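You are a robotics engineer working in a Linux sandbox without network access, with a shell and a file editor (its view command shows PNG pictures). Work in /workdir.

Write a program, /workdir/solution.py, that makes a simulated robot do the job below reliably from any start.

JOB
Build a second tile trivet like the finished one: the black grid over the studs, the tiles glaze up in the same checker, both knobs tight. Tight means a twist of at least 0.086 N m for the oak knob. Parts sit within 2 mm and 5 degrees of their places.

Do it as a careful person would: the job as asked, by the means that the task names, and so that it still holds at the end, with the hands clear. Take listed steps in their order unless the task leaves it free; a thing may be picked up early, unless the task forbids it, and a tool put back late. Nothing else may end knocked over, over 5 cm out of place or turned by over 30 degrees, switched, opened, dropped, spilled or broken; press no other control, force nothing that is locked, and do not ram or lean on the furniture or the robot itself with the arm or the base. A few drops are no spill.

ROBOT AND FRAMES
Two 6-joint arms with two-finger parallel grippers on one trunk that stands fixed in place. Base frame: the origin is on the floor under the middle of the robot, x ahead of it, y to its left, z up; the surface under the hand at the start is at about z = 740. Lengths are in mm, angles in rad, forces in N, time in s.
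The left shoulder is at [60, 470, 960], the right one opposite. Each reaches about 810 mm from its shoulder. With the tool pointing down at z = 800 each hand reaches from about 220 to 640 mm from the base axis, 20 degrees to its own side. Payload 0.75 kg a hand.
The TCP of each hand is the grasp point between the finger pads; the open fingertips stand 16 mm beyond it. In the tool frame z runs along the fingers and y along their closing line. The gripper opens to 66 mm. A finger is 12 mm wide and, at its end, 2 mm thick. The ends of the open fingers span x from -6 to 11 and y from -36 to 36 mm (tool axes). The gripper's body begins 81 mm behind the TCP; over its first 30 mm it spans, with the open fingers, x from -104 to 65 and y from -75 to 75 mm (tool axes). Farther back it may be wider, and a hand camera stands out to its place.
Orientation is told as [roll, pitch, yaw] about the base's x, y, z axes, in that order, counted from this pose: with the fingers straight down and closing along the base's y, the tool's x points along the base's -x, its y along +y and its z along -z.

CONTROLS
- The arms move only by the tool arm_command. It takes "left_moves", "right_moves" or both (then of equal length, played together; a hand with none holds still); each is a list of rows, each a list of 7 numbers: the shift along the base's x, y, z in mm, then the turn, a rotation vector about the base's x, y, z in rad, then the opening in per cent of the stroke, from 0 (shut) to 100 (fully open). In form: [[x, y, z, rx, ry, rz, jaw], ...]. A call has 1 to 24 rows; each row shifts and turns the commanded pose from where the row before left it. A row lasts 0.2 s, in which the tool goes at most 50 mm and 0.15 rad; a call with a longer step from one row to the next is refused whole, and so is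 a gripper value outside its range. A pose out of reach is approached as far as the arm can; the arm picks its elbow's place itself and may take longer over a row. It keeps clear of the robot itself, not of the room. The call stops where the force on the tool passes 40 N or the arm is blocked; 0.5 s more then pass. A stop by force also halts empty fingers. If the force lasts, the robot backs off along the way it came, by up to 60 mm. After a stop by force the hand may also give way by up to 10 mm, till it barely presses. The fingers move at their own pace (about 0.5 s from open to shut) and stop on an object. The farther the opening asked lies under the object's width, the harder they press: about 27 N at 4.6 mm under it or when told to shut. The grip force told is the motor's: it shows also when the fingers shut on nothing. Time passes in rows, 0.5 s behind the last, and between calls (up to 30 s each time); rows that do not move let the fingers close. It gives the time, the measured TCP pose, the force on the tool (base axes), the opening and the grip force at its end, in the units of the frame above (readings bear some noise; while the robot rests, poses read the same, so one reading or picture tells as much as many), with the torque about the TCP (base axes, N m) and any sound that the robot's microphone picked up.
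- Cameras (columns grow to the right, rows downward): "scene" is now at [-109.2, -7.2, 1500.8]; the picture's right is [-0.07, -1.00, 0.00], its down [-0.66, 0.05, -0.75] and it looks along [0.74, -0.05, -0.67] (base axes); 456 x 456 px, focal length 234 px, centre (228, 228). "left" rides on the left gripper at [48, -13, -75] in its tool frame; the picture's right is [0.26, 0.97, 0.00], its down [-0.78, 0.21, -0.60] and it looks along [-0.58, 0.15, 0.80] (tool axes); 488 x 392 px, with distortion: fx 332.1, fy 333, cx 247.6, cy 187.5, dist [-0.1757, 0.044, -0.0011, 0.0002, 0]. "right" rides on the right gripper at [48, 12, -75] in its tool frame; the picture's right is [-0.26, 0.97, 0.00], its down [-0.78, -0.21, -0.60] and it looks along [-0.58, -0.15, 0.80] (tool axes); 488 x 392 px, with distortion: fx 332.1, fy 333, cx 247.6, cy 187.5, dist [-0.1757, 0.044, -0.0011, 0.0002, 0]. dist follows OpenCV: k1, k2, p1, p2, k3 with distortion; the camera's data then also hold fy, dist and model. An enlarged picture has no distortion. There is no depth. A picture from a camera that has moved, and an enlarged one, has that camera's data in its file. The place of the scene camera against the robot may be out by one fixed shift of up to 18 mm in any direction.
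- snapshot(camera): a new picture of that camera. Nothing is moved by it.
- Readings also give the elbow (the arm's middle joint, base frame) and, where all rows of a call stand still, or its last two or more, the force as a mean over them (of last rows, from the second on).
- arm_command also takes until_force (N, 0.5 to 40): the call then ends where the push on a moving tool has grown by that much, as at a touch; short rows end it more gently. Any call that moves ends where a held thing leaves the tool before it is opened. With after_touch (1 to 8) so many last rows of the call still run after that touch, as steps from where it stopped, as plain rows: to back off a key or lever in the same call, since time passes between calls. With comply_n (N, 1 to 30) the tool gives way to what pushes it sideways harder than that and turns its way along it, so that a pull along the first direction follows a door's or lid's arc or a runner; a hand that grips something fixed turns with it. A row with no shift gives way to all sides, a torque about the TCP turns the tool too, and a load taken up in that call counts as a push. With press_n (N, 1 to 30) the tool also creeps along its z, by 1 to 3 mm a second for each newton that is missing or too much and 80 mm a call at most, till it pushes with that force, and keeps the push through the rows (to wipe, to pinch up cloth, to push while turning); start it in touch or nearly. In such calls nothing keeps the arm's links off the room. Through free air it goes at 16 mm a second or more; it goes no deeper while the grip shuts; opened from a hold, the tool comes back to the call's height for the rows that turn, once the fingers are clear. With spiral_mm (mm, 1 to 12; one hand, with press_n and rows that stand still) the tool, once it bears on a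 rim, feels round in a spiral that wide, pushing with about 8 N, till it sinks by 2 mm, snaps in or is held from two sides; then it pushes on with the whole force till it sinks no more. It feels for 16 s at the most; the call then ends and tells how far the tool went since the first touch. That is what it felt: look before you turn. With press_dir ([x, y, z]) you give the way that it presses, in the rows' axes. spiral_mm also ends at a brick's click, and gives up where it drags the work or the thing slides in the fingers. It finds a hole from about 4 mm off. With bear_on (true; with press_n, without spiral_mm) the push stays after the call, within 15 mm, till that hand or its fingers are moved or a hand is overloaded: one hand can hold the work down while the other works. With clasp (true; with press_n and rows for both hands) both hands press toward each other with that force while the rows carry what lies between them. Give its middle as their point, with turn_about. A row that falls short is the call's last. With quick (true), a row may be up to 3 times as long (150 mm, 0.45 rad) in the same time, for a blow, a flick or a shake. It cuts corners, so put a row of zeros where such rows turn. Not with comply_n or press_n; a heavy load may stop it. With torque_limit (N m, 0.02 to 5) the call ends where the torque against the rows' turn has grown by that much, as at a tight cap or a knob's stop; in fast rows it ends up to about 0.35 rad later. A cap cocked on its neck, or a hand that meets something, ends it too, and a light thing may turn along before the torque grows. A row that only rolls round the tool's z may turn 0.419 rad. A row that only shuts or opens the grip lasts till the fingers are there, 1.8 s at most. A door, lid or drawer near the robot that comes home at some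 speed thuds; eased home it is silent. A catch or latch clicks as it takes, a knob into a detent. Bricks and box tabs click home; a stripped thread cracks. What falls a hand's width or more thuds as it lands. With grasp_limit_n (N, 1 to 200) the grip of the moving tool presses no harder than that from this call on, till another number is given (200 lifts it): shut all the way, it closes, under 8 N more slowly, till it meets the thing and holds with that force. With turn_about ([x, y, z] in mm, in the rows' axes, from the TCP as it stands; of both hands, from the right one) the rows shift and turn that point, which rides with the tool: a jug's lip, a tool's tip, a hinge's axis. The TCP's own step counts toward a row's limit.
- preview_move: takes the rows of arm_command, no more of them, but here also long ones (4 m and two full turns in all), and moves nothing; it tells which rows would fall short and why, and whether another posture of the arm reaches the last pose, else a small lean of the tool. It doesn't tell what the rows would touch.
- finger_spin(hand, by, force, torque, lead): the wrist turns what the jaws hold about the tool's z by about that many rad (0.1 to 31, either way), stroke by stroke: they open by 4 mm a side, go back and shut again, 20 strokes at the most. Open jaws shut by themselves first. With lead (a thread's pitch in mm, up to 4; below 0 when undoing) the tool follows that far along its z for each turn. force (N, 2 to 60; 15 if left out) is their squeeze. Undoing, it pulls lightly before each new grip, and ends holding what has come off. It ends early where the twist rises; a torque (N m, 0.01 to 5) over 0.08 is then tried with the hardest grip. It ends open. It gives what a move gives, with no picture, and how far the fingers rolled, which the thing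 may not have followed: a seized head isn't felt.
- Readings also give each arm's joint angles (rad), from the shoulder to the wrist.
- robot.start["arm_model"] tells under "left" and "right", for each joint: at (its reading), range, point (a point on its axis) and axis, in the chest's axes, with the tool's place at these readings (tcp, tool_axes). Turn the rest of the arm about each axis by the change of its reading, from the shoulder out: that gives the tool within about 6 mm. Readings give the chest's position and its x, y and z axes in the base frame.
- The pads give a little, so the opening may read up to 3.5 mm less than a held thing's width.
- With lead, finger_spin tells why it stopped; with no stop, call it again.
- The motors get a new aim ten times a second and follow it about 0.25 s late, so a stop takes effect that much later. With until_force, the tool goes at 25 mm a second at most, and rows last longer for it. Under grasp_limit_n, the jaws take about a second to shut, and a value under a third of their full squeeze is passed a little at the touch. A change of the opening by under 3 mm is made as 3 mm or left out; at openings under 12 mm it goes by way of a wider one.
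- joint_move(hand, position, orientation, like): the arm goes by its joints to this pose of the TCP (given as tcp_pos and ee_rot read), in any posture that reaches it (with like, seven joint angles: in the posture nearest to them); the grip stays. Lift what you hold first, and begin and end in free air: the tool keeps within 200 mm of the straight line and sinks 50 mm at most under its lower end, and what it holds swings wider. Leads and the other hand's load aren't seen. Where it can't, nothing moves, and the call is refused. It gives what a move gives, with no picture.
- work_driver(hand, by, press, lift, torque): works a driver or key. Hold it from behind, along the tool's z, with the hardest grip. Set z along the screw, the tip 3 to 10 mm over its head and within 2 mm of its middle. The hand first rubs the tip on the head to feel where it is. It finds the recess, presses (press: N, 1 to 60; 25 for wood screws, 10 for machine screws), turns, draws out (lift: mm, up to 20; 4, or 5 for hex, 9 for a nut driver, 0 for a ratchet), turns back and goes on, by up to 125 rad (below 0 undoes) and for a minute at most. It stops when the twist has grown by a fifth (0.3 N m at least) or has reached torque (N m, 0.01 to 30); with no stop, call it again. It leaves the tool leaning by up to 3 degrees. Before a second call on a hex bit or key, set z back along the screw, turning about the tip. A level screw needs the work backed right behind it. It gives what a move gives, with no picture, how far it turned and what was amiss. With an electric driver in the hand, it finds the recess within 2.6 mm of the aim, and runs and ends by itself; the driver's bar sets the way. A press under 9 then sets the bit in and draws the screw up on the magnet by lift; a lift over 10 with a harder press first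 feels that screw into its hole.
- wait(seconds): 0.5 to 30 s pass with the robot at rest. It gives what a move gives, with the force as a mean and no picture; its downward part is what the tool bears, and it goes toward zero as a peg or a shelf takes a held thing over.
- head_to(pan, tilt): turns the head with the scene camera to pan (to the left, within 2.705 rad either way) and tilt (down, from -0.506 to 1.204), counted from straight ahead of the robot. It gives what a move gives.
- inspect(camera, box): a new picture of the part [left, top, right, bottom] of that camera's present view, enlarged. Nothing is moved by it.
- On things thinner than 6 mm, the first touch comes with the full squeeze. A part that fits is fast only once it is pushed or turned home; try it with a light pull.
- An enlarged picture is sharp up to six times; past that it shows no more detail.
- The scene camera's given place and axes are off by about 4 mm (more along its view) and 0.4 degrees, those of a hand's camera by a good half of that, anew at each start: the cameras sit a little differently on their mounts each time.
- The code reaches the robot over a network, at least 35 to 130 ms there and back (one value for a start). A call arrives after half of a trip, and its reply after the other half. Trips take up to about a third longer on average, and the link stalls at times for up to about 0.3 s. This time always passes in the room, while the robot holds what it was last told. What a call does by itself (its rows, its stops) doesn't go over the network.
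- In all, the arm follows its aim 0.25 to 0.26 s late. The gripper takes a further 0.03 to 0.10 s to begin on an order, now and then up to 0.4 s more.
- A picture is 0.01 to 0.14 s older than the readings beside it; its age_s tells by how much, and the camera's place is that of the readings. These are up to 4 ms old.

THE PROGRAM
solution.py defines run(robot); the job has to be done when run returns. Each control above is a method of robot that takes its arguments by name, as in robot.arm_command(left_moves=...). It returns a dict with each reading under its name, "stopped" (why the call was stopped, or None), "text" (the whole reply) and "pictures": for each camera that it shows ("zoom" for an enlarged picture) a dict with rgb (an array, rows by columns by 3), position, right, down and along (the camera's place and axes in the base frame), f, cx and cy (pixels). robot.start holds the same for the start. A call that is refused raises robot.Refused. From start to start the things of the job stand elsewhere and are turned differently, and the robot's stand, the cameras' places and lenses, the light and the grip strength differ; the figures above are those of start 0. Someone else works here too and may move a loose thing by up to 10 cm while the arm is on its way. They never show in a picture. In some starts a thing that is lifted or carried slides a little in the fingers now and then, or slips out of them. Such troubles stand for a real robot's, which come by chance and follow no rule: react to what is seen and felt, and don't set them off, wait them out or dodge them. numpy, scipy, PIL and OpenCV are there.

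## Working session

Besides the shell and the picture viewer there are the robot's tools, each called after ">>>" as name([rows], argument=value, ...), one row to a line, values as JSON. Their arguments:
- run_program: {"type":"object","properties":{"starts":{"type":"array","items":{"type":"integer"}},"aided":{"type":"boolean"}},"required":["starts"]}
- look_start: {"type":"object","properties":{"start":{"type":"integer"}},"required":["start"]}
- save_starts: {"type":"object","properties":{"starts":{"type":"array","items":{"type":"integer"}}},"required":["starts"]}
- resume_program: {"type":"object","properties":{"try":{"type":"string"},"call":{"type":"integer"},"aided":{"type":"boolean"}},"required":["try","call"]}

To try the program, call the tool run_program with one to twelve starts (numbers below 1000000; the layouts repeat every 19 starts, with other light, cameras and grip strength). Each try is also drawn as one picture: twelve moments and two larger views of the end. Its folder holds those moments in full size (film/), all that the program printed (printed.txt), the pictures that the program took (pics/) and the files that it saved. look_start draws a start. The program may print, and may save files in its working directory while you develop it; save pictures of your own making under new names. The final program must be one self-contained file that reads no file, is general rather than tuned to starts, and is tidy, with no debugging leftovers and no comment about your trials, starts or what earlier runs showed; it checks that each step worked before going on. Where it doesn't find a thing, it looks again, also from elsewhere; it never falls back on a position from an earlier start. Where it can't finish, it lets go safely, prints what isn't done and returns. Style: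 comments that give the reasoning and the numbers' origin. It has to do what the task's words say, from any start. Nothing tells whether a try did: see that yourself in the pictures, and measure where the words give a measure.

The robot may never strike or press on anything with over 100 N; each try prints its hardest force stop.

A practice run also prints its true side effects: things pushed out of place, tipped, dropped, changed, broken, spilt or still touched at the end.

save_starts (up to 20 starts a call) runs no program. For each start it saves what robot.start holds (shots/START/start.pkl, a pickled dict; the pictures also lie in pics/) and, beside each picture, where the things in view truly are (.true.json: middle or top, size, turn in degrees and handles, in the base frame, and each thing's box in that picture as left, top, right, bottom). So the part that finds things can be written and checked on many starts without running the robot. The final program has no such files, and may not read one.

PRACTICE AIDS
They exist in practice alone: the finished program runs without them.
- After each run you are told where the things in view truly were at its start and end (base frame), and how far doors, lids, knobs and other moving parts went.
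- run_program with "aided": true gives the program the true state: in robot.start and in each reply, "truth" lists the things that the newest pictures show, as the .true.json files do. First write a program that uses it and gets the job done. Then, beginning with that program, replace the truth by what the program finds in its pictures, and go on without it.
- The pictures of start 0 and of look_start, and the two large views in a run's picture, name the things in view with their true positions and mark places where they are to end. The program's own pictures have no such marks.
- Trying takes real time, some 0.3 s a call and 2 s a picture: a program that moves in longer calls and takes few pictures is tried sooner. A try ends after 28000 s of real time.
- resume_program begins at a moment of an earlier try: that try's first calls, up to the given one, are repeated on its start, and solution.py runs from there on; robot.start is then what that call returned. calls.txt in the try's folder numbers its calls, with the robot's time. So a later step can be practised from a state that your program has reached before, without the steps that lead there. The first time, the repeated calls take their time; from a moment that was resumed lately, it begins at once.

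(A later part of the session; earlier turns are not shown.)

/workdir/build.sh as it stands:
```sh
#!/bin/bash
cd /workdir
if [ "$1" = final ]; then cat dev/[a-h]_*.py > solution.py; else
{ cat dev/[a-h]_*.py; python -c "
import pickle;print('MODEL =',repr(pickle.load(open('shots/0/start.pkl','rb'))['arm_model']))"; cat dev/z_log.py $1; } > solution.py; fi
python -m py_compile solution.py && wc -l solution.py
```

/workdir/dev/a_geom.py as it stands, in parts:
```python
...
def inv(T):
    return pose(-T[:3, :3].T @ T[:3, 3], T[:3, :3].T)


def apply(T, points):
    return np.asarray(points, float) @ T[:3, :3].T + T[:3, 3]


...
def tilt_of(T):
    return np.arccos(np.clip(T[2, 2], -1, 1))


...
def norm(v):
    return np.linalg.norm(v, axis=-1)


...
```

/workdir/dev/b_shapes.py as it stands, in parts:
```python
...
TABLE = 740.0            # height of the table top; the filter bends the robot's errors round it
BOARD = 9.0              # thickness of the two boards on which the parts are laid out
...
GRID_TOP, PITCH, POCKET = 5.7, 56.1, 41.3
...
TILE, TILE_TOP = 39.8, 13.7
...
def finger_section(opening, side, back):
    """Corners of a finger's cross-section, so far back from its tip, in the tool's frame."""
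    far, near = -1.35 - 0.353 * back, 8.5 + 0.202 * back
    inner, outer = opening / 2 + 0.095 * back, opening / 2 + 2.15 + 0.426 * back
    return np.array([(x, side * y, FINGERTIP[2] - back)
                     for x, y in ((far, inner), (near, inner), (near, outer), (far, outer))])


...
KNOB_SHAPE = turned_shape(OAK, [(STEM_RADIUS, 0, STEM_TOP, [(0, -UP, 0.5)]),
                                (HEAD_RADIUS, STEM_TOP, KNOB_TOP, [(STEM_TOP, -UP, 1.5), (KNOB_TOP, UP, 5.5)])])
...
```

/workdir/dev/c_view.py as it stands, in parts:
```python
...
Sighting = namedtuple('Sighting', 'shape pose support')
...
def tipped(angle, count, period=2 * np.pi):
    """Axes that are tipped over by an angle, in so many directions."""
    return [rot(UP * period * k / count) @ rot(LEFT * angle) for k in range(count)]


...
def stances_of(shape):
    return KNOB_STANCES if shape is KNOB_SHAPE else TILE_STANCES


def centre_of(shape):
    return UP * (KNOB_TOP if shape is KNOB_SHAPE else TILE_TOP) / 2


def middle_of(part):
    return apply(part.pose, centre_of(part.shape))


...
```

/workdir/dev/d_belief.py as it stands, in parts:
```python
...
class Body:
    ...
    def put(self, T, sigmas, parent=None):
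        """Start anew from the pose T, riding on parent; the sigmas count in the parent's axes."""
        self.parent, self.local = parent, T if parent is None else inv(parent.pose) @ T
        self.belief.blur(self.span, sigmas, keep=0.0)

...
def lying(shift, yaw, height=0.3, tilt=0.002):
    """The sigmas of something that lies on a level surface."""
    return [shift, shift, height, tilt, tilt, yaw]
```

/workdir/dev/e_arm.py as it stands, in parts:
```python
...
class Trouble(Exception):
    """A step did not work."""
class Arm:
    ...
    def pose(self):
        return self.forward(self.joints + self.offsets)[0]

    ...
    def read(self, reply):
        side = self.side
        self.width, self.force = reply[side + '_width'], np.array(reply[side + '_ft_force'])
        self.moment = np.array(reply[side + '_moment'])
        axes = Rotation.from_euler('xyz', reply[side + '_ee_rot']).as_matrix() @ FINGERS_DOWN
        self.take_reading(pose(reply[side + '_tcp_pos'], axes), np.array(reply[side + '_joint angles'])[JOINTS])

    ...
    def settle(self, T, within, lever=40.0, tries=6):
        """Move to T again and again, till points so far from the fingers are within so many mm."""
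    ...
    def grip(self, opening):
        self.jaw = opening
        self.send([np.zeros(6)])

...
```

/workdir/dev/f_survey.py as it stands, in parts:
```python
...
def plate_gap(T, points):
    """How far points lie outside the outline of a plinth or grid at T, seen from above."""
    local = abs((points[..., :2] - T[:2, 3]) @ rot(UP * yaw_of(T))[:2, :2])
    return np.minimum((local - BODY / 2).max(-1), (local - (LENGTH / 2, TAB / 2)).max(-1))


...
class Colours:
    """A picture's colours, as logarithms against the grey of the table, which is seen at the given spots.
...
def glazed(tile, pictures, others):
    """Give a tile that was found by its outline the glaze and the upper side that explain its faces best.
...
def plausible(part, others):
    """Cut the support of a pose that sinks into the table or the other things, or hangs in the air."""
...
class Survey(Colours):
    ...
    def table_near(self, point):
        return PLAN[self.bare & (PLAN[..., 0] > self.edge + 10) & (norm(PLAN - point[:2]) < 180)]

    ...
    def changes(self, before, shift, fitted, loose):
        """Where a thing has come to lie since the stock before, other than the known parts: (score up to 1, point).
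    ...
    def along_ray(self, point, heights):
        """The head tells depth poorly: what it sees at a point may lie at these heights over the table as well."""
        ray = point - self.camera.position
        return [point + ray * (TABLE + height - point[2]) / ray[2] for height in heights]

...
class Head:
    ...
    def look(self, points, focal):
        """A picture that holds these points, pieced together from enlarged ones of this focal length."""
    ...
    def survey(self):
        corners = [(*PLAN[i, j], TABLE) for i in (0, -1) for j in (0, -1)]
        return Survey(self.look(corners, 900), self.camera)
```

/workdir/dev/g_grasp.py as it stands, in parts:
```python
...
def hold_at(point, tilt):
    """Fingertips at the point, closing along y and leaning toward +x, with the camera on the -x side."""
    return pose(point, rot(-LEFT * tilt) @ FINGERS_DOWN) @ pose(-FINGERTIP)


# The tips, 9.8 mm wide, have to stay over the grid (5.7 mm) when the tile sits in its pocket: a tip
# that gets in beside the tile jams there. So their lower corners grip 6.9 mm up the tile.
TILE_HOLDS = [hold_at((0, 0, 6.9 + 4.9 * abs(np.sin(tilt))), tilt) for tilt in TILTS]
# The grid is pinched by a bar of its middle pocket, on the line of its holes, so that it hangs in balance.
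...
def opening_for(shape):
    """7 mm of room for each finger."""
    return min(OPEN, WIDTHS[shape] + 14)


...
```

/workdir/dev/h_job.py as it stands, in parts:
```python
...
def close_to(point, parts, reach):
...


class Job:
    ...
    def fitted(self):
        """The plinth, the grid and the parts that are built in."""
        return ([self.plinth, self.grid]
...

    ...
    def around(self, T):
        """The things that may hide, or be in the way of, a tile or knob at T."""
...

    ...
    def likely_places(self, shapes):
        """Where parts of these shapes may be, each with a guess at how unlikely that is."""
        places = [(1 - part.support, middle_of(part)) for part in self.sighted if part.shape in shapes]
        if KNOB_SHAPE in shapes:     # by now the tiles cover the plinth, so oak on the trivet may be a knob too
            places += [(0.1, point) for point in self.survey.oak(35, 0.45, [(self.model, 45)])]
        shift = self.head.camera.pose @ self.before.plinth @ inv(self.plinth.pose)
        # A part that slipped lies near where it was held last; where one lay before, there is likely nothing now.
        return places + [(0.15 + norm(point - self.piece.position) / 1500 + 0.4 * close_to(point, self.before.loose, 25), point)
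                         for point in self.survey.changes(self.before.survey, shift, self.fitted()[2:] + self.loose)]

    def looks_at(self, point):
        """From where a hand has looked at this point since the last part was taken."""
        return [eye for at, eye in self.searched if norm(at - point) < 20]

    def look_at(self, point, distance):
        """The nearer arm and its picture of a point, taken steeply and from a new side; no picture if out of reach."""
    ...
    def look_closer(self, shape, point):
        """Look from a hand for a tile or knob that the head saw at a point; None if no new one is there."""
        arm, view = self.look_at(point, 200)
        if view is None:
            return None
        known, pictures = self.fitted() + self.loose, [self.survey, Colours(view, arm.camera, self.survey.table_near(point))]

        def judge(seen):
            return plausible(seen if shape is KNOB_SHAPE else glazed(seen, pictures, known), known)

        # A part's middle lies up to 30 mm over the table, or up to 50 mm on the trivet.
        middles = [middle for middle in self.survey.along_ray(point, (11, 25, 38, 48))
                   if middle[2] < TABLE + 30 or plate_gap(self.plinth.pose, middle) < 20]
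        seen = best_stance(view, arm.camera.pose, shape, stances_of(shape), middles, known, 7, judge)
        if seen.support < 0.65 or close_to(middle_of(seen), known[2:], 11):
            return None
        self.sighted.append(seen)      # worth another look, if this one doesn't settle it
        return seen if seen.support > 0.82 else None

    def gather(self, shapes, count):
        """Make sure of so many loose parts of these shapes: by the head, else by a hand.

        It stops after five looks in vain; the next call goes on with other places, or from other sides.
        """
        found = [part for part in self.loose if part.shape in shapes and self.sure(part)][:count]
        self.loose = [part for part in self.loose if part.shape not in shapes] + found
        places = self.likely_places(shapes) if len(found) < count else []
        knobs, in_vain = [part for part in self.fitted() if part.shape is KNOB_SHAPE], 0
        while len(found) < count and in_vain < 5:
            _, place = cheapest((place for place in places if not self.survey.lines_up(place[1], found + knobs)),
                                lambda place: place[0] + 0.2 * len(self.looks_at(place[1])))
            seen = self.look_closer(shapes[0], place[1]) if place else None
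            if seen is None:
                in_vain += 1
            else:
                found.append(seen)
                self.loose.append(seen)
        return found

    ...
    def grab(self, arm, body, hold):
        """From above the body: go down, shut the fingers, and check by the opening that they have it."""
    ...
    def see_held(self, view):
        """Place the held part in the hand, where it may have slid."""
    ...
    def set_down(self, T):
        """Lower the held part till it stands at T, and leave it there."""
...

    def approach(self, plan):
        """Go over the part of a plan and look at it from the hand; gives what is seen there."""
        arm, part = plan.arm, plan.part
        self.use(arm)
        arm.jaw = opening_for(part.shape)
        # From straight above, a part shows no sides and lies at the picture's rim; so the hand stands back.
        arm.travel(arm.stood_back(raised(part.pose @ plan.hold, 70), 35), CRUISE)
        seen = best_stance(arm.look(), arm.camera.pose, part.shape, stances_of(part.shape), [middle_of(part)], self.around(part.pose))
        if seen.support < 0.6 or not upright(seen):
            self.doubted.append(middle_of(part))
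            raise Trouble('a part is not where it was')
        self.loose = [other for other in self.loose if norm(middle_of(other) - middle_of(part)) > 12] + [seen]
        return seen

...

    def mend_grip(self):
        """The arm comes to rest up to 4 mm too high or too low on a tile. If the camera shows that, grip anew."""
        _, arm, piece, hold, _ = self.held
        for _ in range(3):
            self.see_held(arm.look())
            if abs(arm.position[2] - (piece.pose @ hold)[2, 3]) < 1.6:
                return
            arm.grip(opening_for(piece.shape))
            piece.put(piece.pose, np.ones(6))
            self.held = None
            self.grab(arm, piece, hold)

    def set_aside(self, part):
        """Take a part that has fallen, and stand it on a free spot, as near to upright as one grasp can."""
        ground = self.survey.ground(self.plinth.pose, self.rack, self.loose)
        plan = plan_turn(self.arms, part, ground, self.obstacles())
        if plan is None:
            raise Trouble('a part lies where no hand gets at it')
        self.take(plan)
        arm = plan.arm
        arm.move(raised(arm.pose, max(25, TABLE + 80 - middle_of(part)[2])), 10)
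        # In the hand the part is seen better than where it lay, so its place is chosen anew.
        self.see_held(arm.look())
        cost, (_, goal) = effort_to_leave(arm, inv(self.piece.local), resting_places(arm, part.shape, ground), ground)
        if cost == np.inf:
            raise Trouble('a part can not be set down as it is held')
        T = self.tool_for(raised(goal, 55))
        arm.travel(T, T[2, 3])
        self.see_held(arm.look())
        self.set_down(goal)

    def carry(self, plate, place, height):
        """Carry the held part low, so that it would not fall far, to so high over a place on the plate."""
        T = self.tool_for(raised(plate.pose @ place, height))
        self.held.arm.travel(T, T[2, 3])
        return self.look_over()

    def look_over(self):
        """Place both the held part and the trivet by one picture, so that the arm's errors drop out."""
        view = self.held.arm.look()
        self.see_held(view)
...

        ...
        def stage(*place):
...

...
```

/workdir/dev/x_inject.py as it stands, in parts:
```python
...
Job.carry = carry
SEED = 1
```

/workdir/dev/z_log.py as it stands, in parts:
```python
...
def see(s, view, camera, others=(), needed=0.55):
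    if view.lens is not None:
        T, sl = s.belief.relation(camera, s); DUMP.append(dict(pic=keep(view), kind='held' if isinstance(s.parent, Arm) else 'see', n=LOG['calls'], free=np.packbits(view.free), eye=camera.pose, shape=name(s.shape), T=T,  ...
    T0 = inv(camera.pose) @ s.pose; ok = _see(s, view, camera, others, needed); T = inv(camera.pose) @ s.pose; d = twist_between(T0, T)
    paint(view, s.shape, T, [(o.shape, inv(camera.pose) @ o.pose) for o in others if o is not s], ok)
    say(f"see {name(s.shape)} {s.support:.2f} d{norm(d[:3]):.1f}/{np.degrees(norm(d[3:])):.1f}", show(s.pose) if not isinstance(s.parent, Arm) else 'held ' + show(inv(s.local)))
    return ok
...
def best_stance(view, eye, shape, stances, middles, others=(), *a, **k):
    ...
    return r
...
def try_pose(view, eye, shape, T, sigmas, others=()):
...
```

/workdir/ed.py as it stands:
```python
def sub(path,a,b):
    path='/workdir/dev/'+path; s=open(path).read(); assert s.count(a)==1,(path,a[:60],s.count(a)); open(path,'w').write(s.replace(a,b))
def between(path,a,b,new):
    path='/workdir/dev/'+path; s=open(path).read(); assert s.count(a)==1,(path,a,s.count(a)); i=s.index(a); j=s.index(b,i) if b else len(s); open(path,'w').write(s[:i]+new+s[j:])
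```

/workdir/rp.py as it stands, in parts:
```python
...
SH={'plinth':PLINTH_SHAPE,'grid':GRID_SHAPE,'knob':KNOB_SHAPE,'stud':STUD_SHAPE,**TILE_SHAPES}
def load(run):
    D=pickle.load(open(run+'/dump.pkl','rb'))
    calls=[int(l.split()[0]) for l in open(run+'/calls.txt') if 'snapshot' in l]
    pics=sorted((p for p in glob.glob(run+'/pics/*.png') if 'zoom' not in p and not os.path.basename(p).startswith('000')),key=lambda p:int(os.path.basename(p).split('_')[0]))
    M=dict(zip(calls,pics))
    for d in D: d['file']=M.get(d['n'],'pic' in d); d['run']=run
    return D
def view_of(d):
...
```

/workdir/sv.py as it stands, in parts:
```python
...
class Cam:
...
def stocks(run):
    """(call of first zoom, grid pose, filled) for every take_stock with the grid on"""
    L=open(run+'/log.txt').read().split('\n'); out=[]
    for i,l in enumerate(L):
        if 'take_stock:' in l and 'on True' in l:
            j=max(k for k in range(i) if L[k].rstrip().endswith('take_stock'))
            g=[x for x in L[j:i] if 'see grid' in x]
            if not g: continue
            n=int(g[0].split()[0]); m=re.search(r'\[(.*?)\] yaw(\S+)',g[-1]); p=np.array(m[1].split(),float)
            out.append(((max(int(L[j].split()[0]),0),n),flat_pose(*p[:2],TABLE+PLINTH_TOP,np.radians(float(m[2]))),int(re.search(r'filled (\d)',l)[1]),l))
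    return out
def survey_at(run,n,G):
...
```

View /workdir/v/a.png

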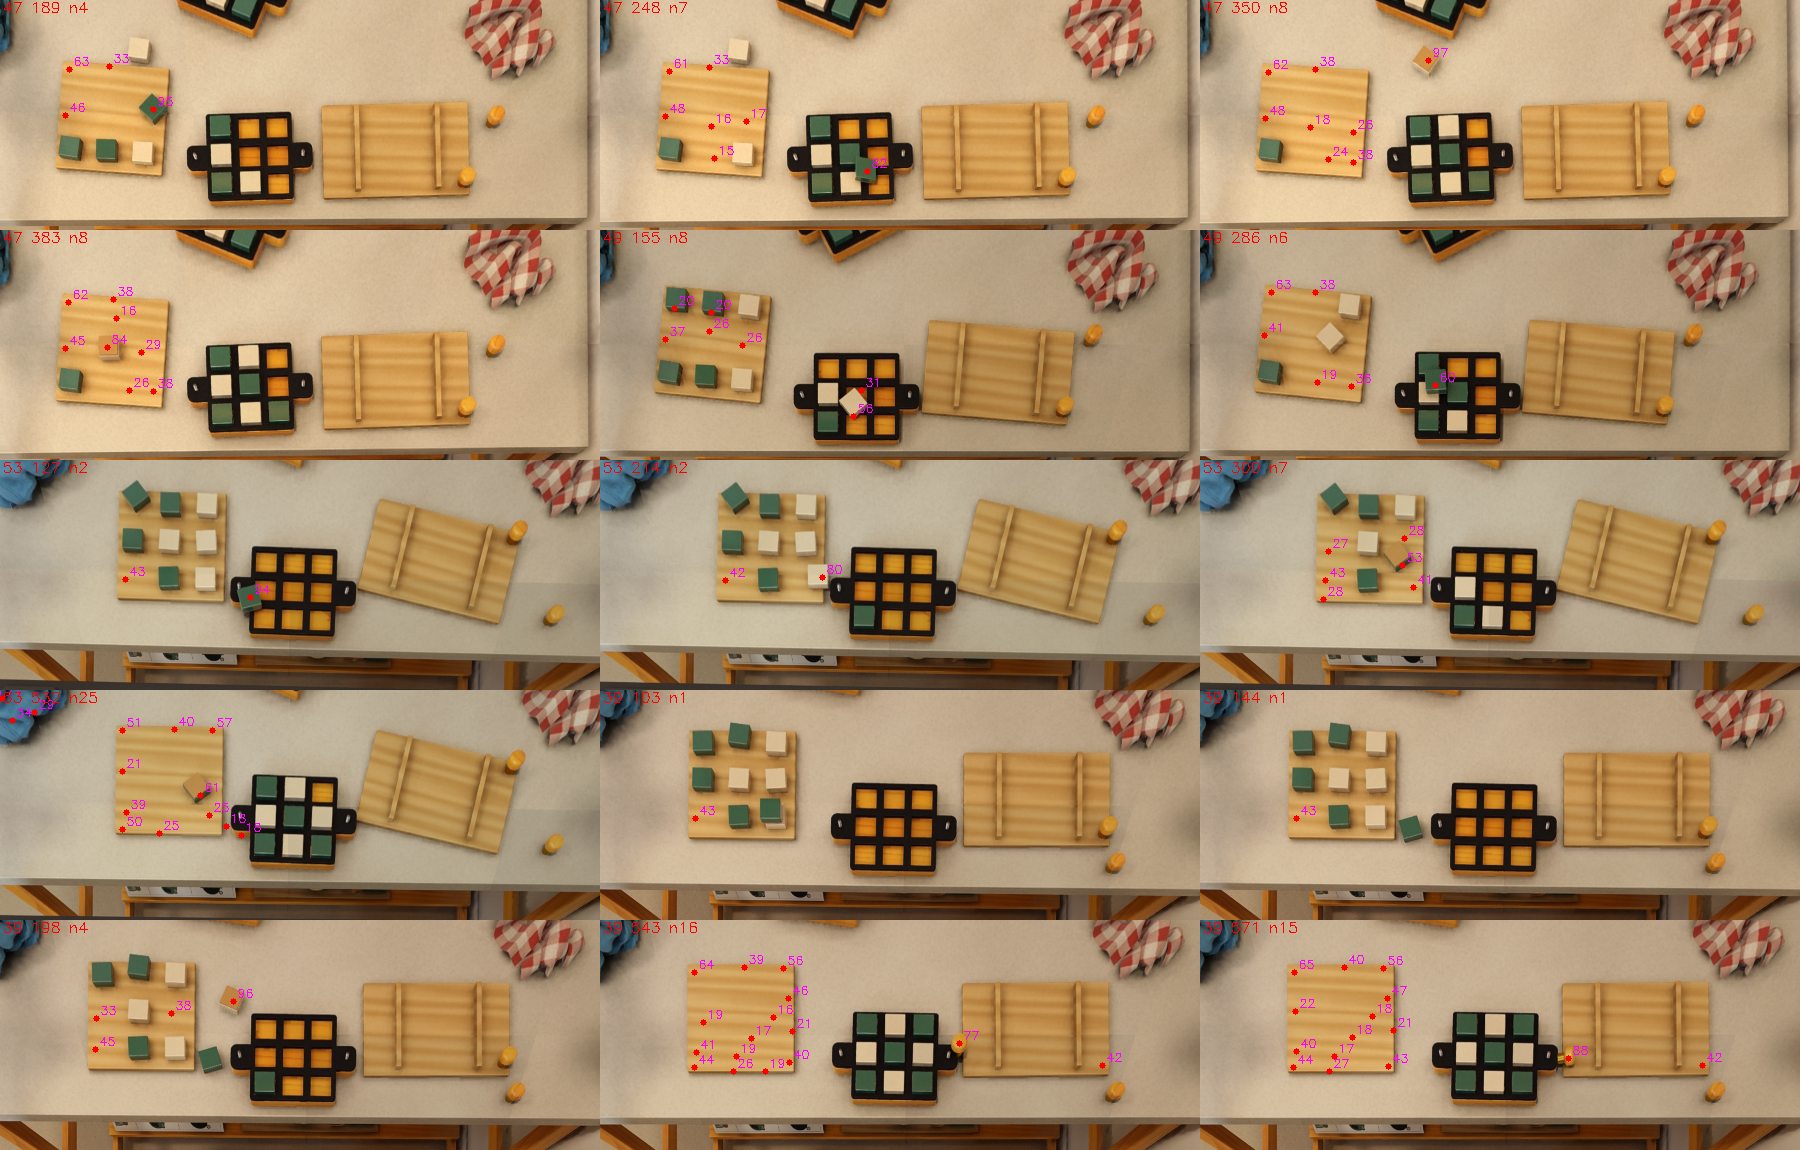

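View /workdir/v/b.png

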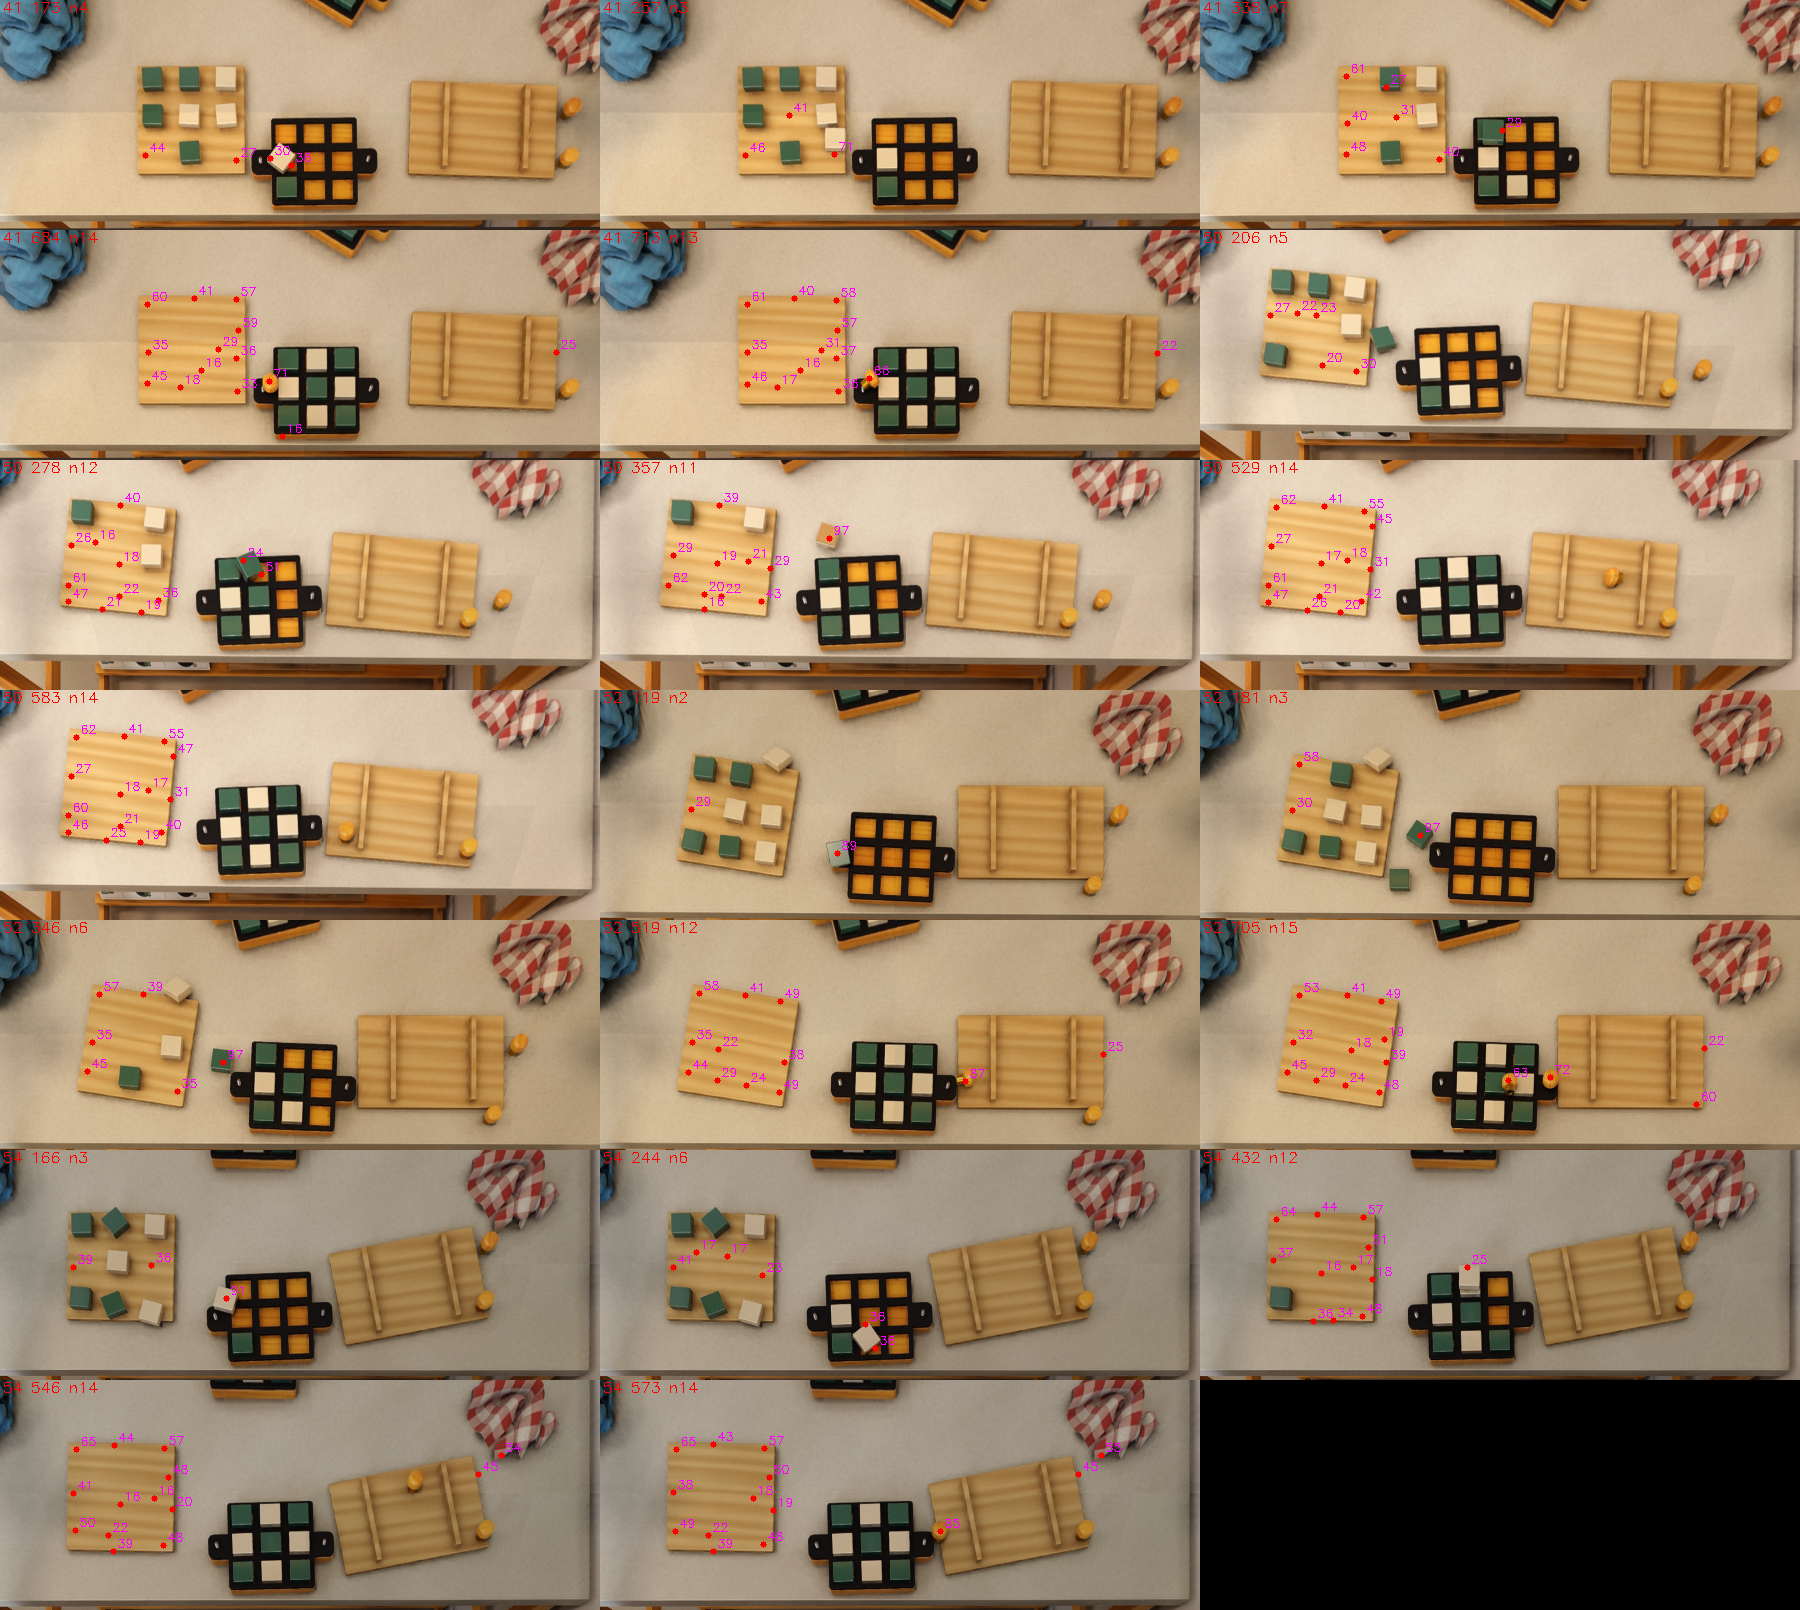

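```bash
cd /workdir; python - <<'EOF'
from ed import *
between('h_job.py','        # A part that slipped lies near where it was held last','    def looks_at','''        # All parts are carried toward the trivet. Where one lay before, a board's edge can pass for a change.
        return places + [(0.6 - 0.5 * score + norm(point - self.plinth.position) / 1500 + 0.2 * close_to(point, self.before.loose, 45), point)
                         for score, point in self.survey.changes(self.before, shift, self.fitted(), self.loose)]

''')
between('h_job.py','        seen = best_stance(view, arm.camera.pose, shape, stances_of(shape), middles, known, 7, judge)','        self.sighted.append(seen)','''        seen = best_stance(view, eye, shape, stances_of(shape), middles, known, 7, judge)
        if seen.support < 0.9 or close_to(middle_of(seen), known[2:], 11):      # of a part on others, the head may tell just the rim
            ring = [middle + 20 * axes[0] for middle in middles for axes in tipped(0, 6)]
            seen = max(seen, best_stance(view, eye, shape, stances_of(shape)[:1], ring, known, 6, judge), key=lambda seen: seen.support)
        if seen.support < 0.65:
            return None
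''')
EOF
grep -n -A28 "def look_closer" dev/h_job.py | head -5
```

```text
205:    def look_closer(self, shape, point):
206-        """Look from a hand for a tile or knob that the head saw at a point; None if no new one is there."""
207-        arm, view = self.look_at(point, 200)
208-        if view is None:
209-            return None
```

```bash
cd /workdir; python - <<'EOF'
from ed import *
between('h_job.py','    def look_closer(self','    def gather(self','''    def find_near(self, view, camera, shape, point):
        """The best fit, in a hand's picture, of a tile or knob that isn't known yet and that the head saw at a point."""
        eye, known, stances = camera.pose, self.fitted() + self.loose, stances_of(shape)
        pictures = [self.survey, Colours(view, camera, self.survey.table_near(point))]
        rivals = [try_pose(view, eye, part.shape, part.pose, lying(1, 0.02, 0.5, 0.01), self.around(part.pose))
                  for part in known[2:] if close_to(point, [part], 80)]

        def judge(seen):
            # A known part's outline also fits a pose up to 20 mm nearer to the camera, though less well.
            if any(close_to(middle_of(seen), [rival], 24 if rival.support > seen.support else 11) for rival in rivals):
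                return seen._replace(support=0.0)
            return plausible(seen if shape is KNOB_SHAPE else glazed(seen, pictures, known), known)

        # A part's middle lies up to 30 mm over the table, or up to 50 mm on the trivet.
        middles = [middle for middle in self.survey.along_ray(point, (11, 25, 38, 48))
                   if middle[2] < TABLE + 30 or plate_gap(self.plinth.pose, middle) < 20]
        seen = best_stance(view, eye, shape, stances, middles, known, 7, judge)
        if seen.support > 0.9:
            return seen
        # The head may have told just a part's rim, so the likeliest stance is tried round about too.
        ring = [middle + 20 * axes[0] for middle in middles for axes in tipped(0, 6)]
        return max(seen, best_stance(view, eye, shape, stances[:1], ring, known, 6, judge), key=lambda seen: seen.support)

    def look_closer(self, shape, point):
        """Look from a hand for a tile or knob that the head saw at a point; None if no new one is there."""
        arm, view = self.look_at(point, 200)
        seen = view and self.find_near(view, arm.camera, shape, point)
        if seen and seen.support > 0.65:      # worth another look, if this one doesn't settle it
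            self.sighted.append(seen)
        return seen if seen and seen.support > 0.82 else None

''')
sub('h_job.py','''        self.see_held(arm.look())
        self.set_down(goal)
''','''        self.see_held(arm.look())
        self.set_down(goal)
        self.sighted.append(Sighting(part.shape, goal, 1))
''')
sub('h_job.py','''        seen = best_stance(arm.look(), arm.camera.pose, part.shape, stances_of(part.shape), [middle_of(part)], self.around(part.pose))
''','''        # What the head sees below a board's top may yet lie on the board.
        middles, on_board = [middle_of(part)], BOARD + centre_of(part.shape)[2]
        middles += self.survey.along_ray(middles[0], [on_board] * (middles[0][2] < TABLE + on_board - 6))
        seen = best_stance(arm.look(), arm.camera.pose, part.shape, stances_of(part.shape), middles, self.around(part.pose))
''')
between('h_job.py','    def mend_grip(self','    def set_aside','''    def grip_error(self):
        """By how much the fingertips hold the tile too high."""
        return apply(inv(self.piece.local), finger_section(TILE, 1, 0))[:, 2].min() - TIPS

    def mend_grip(self):
        """The arm comes to rest up to 4 mm too high or too low on a tile. If the camera shows that, grip anew."""
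        _, arm, piece, hold, _ = self.held
        for _ in range(4):
            self.see_held(arm.look())
            if -1.0 < self.grip_error() < 1.8:
                return
            arm.grip(opening_for(piece.shape))
            piece.put(piece.pose, np.ones(6))
            self.held = None
            self.grab(arm, piece, hold)

''')
sub('h_job.py','''        self.look_over()
        arm.settle(stage(-5, GRID_TOP + 3.5), 1.3)
''','''        self.look_over()
        if self.grip_error() < -2.2:
            raise Trouble('the fingertips are too low on a tile')
        arm.settle(stage(-5, GRID_TOP + 3.5), 1.3)
''')
sub('g_grasp.py','''# that gets in beside the tile jams there. So their lower corners grip 6.9 mm up the tile.
TILE_HOLDS = [hold_at((0, 0, 6.9 + 4.9''','''# that gets in beside the tile jams there, and lifts the grid. So their lower corners grip this far up.
TIPS = 7.4
TILE_HOLDS = [hold_at((0, 0, TIPS + 4.9''')
EOF
cat > t26.py <<'EOF'
# replay look_closer on recorded hand views
from sv import *
from rp import view_of,SH
name=sys.argv[1]; run='runs/'+name; D=pickle.load(open(run+'/dump.pkl','rb')); st=stocks(run); cache={}
L=open(run+'/log.txt').read().split('\n')
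for d in D:
    if d['kind']!='stance' or len(d['middles'])<2 or not int(sys.argv[2])<=d['n']<=int(sys.argv[3]): continue
    n,G,*_=[s for s in st if s[0][1]<d['n']][-1]
    if n not in cache: cache[n]=survey_at(run,n,G)[0]
    J=Job.__new__(Job); J.survey=cache[n]; O=[Sighting(SH[a],T,1) for a,T in d['others']]
    J.plinth=O[0]; J.fitted=lambda:O; J.loose=[]
    t=time.process_time(); s=J.find_near(view_of(d),Cam(d['eye']),SH[d['shape']],d['middles'][1]); 
    old=next(l for l in L if l.split()[0]==str(d['n']) and 'stance' in l)
    print(re.sub(r'off\[.*?\]| +',' ',old)[:80],'=>',{v:k for k,v in SH.items()}[s.shape],f'{s.support:.2f}',s.pose[:3,3].round(),f't{np.degrees(tilt_of(s.pose)):.0f} {time.process_time()-t:.0f}s',flush=True)
EOF
export OMP_NUM_THREADS=1; (python t26.py 041_start47 436 493; python t26.py 041_start47 596 613) > v/1.txt 2>&1 & (python t26.py 041_start49 288 299; python t26.py 041_start41 338 380; python t26.py 041_start53 536 575) > v/2.txt 2>&1; wait; cat v/1.txt v/2.txt
```

```text
 437 921 stance green 0.90   [424.7 25. 763.1] yaw2.4 tilt0.0 TRUE z766 t0 => cream 0.34 [429.  54. 783.] t90 12s
 439 924 stance green 0.36   [368.9 24.2 767.4] yaw-177.4 tilt179.9 TRUE z766 t0 => green 0.38 [369.  24. 767.] t180 12s
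 441 934 stance green 0.89   [312.9 20. 776.6] yaw2.4 tilt0.0 TRUE z766 t0 => green 0.49 [316.  24. 785.] t0 12s
 477 1007 stance green 0.84   [313.6 20.8 762.4] yaw88.4 tilt0.1 TRUE z769 t10 => green 0.85 [313.  19. 759.] t0 12s
 479 1018 stance green 0.39   [367.6 25. 767. ] yaw-177.9 tilt179.9 TRUE z766 t0 => green 0.50 [371.  29. 778.] t165 12s
 484 1039 stance cream 0.55   [ 270.3 -205.8 760.6] yaw-8.0 tilt90.0 TRUE z769 t => cream 0.71 [ 274. -185.  743.] t0 8s
 489 1058 stance cream 0.93   [309.3 77.5 762.5] yaw2.3 tilt0.0 TRUE z766 t0 => green 0.39 [308. 106. 784.] t90 11s
 491 1061 stance green 0.91   [365.4 79.9 762.9] yaw2.0 tilt0.1 TRUE z766 t0 => green 0.22 [364. 100. 797.] t79 11s
 493 1065 stance green 0.91   [423.7 22.2 764.1] yaw1.9 tilt0.0 TRUE z766 t0 => cream 0.51 [424.  58. 789.] t85 12s
 599 1349 stance green 0.71   [311.9 22.4 777.4] yaw2.3 tilt0.0 TRUE z766 t0 => green 0.43 [315.  26. 785.] t0 12s
 604 1370 stance cream 0.63   [ 277.2 -223.7 745.8] yaw-177.8 tilt12.3 TRUE z766 => cream 0.67 [ 274. -184.  741.] t0 9s
 609 1389 stance green 0.95   [365.3 79.3 763.8] yaw92.9 tilt11.2 TRUE z766 t0 => cream 0.23 [363. 108. 781.] t90 11s
 611 1395 stance green 0.92   [423.4 25.1 763.5] yaw92.5 tilt11.7 TRUE z766 t0 => cream 0.51 [424.  59. 790.] t83 13s
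 613 1407 stance cream 0.91   [420.8 81.9 762.9] yaw2.4 tilt0.0 TRUE z766 t0 => cream 0.53 [418.  92. 796.] t58 13s
 291 467 stance green 0.55   [358.2 74.3 781.5] yaw-0.2 tilt0.0 TRUE z766 t0 => green 0.93 [364. 104. 774.] t0 13s
 293 482 stance green 0.25   [350.1 8.9 766.3] yaw-90.1 tilt179.9 TRUE z766 t0 => green 0.26 [350.   9. 767.] t180 11s
 295 496 stance cream 0.19   [276.9 85.9 780.2] yaw-21.2 tilt89.9 TRUE z766 t0 => cream 0.19 [277.  86. 779.] t90 13s
 297 512 stance green 0.25   [294.3 8.9 766.2] yaw180.0 tilt180.0 TRUE z766 t0 => green 0.25 [294.   9. 766.] t180 12s
 299 526 stance cream 0.54   [285. 63.8 761.1] yaw-0.3 tilt0.0 TRUE z766 t0 => cream 0.46 [257.  61. 769.] t102 15s
 342 614 stance green 0.92   [402.2 -12.5 775.6] yaw-0.8 tilt0.0 TRUE z780 t0 => green 0.92 [402. -13. 776.] t0 1s
 538 1043 stance green 0.85   [420.5 -9.4 760.7] yaw87.8 tilt0.1 TRUE z766 t0 => cream 0.45 [370. -19. 781.] t0 11s
 540 1056 stance green 0.49   [360.3 -78.1 788.9] yaw12.1 tilt48.4 TRUE z766 t0 => green 0.44 [360. -80. 790.] t48 14s
 542 1070 stance cream 0.19   [ 434.5 -117.8 788.9] yaw160.2 tilt66.3 TRUE z766  => cream 0.53 [ 466. -124.  748.] t0 15s
 544 1086 stance cream 0.39   [492.1 -77.3 793.6] yaw-135.0 tilt113.4 TRUE z766  => cream 0.40 [492. -77. 794.] t114 12s
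 546 1099 stance cream 0.22   [324.2 -38.7 784.8] yaw143.5 tilt90.1 TRUE z766 t0 => cream 0.36 [351. -26. 792.] t83 13s
 561 1130 stance green 0.65   [415.3 -1.8 772.7] yaw-2.9 tilt0.0 TRUE z766 t0 => green 0.48 [412.  14. 782.] t0 12s
 566 1153 stance green 0.41   [348.1 -65.2 786.3] yaw117.9 tilt85.8 TRUE z766 t0 => green 0.42 [352. -75. 792.] t35 15s
 571 1179 stance green 0.84   [367.3 50.2 764.8] yaw-2.3 tilt0.0 TRUE z766 t0 => cream 0.53 [362.   2. 789.] t16 12s
 573 1193 stance cream 0.79   [475.8 -3.7 774.1] yaw-2.3 tilt0.0 TRUE z766 t0 => cream 0.60 [471.  12. 784.] t0 12s
 575 1207 stance green 0.66   [357.2 51.5 763.4] yaw-93.1 tilt16.7 TRUE z766 t0 => cream 0.32 [336.  18. 768.] t61 14s
```

```bash
cd /workdir; sed -i 's/ground = self.survey.ground(self.plinth.pose, self.rack, self.loose)/ground = self.survey.ground(self.plinth.pose, self.rack, self.sighted)/' dev/h_job.py; for r in 52 39 41 50; do f=runs/041_start$r/log.txt; for n in $(grep -n TROUBLE $f | grep -v injected | cut -d: -f1); do echo "== $r"; sed -n "$((n-12)),${n}p" $f | grep -v -E "travel|check head|see grid" | tail -7 | sed 's/  */ /g' | cut -c1-140; done; done
```

```text
== 52
 712 1244 stance knob 0.55 off[ 9. 19. 17.] [297.2 -31.6 781.6] yaw87.4 tilt68.9 TRUE z785 t98
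 714 1248 stance knob 0.49 off[30. 3. 24.] [286.6 -87.3 787.4] yaw87.1 tilt65.4 TRUE z785 t98
 716 1252 stance knob 0.26 off[-13. -3. 16.] [ 309.2 -126.4 770.6] yaw-0.1 tilt0.0 TRUE z781 t0
 721 1266 stance knob 0.48 off[ -4. -23. 3.] [344.9 10.2 768.9] yaw-75.6 tilt72.5 TRUE z785 t98
 721 1266 gather: 
 721 1266 TROUBLE a knob is not to be seen
== 52
 738 1289 stance knob 0.39 off[ 8. 6. 42.] [349.9 -89.1 795.9] yaw0.0 tilt0.0 TRUE z781 t0
 743 1303 stance knob 0.35 off[ 6. -18. 24.] [298.3 3.6 777.9] yaw-0.0 tilt0.0 TRUE z785 t98
 748 1319 stance knob 0.49 off[ 9. 12. 27.] [402.2 -41. 792. ] yaw92.4 tilt69.0 TRUE z785 t98
 753 1333 stance knob 0.55 off[-11. 14. -8.] [231.6 41.6 763.5] yaw-120.2 tilt95.0 TRUE z785 t98
 753 1333 gather: 
 753 1333 TROUBLE a knob is not to be seen
== 39
 349 621 slide_in: True [ 0.14 -0.06 0.13]
 349 621 release at [350.2 -67. 759.9] yaw88.2 tilt0.9
 350 622 grip: 48 -> 47.8
 352 624 check hand (-1, 1) True 0.98 xy0.1 z-0.0 t0.5 y-0.5 TRUE z766 t0
 352 624 set_tile (0, -1)
 355 635 stance cream 0.83 off[-4. 5. -0.] [354. 305.7 751.1] yaw39.2 tilt80.8 TRUE z760 t90
 355 635 TROUBLE a part is not where it was
== 39
 437 823 settle: True miss[0. 1.1 0.9] [ 0.2 -0.1 0. ] F[-12. -10. 2.]
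 440 832 see green 0.95 d0.9/0.3 held [ 8.6 -0.3 22.3] yaw179.4 tilt162.2
 440 832 slide_in: True [-0.1 0.6 0.3]
 440 832 release at [463.8 -66.3 760.8] yaw-91.3 tilt0.7
 441 833 grip: 48 -> 47.8
 443 835 check hand (-1, -1) True 0.95 xy1.1 z1.5 t0.5 y-0.9 TRUE z766 t0
 443 835 TROUBLE no tile for a free pocket is in view and in reach
== 41
 372 669 grab right green tilt-10 q[0.2 0.5 1.81 0.03 1.04 0.18]
 374 671 settle: True miss[ 0.1 -0.2 -0.3] [0.1 0.1 0.1] F[ 6. 1. -4.]
 375 673 grip: 0 -> 39.1
 375 673 mend_grip 
 376 673 see green 0.93 d1.1/0.8 held [ 7.1 0.3 21.6] yaw179.9 tilt169.5
 378 677 >> arm_command stopped in row 5 (right hand): the held thing left the tool; the commanded pose is now the measured one
 378 677 TROUBLE the right arm stopped: stopped in row 5 (right hand): the held thing left the tool; the commanded pose is now the measured 
== 41
 552 976 grip: 54 -> 54.0
 558 990 stance green 0.88 off[-2. -1. 2.] [304.3 -4.5 776. ] yaw-177.8 tilt12.1 TRUE z780 t0
 560 994 see green 0.85 d7.4/2.2 [301.1 -5.3 780.4] yaw1.2 tilt11.8
 560 994 grab right green tilt2 q[1.09 0.7 1.32 0. 1.1 1.03]
 561 995 settle: True miss[ 0.2 -0.6 0.8] [-0. 0.2 0.1] F[ -5. -11. 3.]
 562 997 grip: 0 -> 0.0
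 562 997 TROUBLE the fingers did not get hold of the part
== 50
 482 870 settle: True miss[ 0.2 -0.6 0.4] [-0.2 0.2 0.1] F[ 13. -12. -2.]
 485 879 see green 0.96 d0.3/0.3 held [12.4 -0.6 22.2] yaw-179.6 tilt150.6
 485 879 slide_in: True [-0.53 -0.39 -0.21]
 485 879 release at [459.4 5.7 760.5] yaw92.3 tilt0.4
 486 880 grip: 48 -> 47.9
 488 882 check hand (1, 1) False 0.97 xy1.3 z-0.9 t4.4 y-0.9 TRUE z766 t0
 488 882 TROUBLE a tile does not lie flat in its pocket
```

```bash
cd /workdir; sed -i 's/^SEED = 1/SEED = 2/' dev/x_inject.py; ./build.sh dev/x_inject.py
```

```text
2316 solution.py
```

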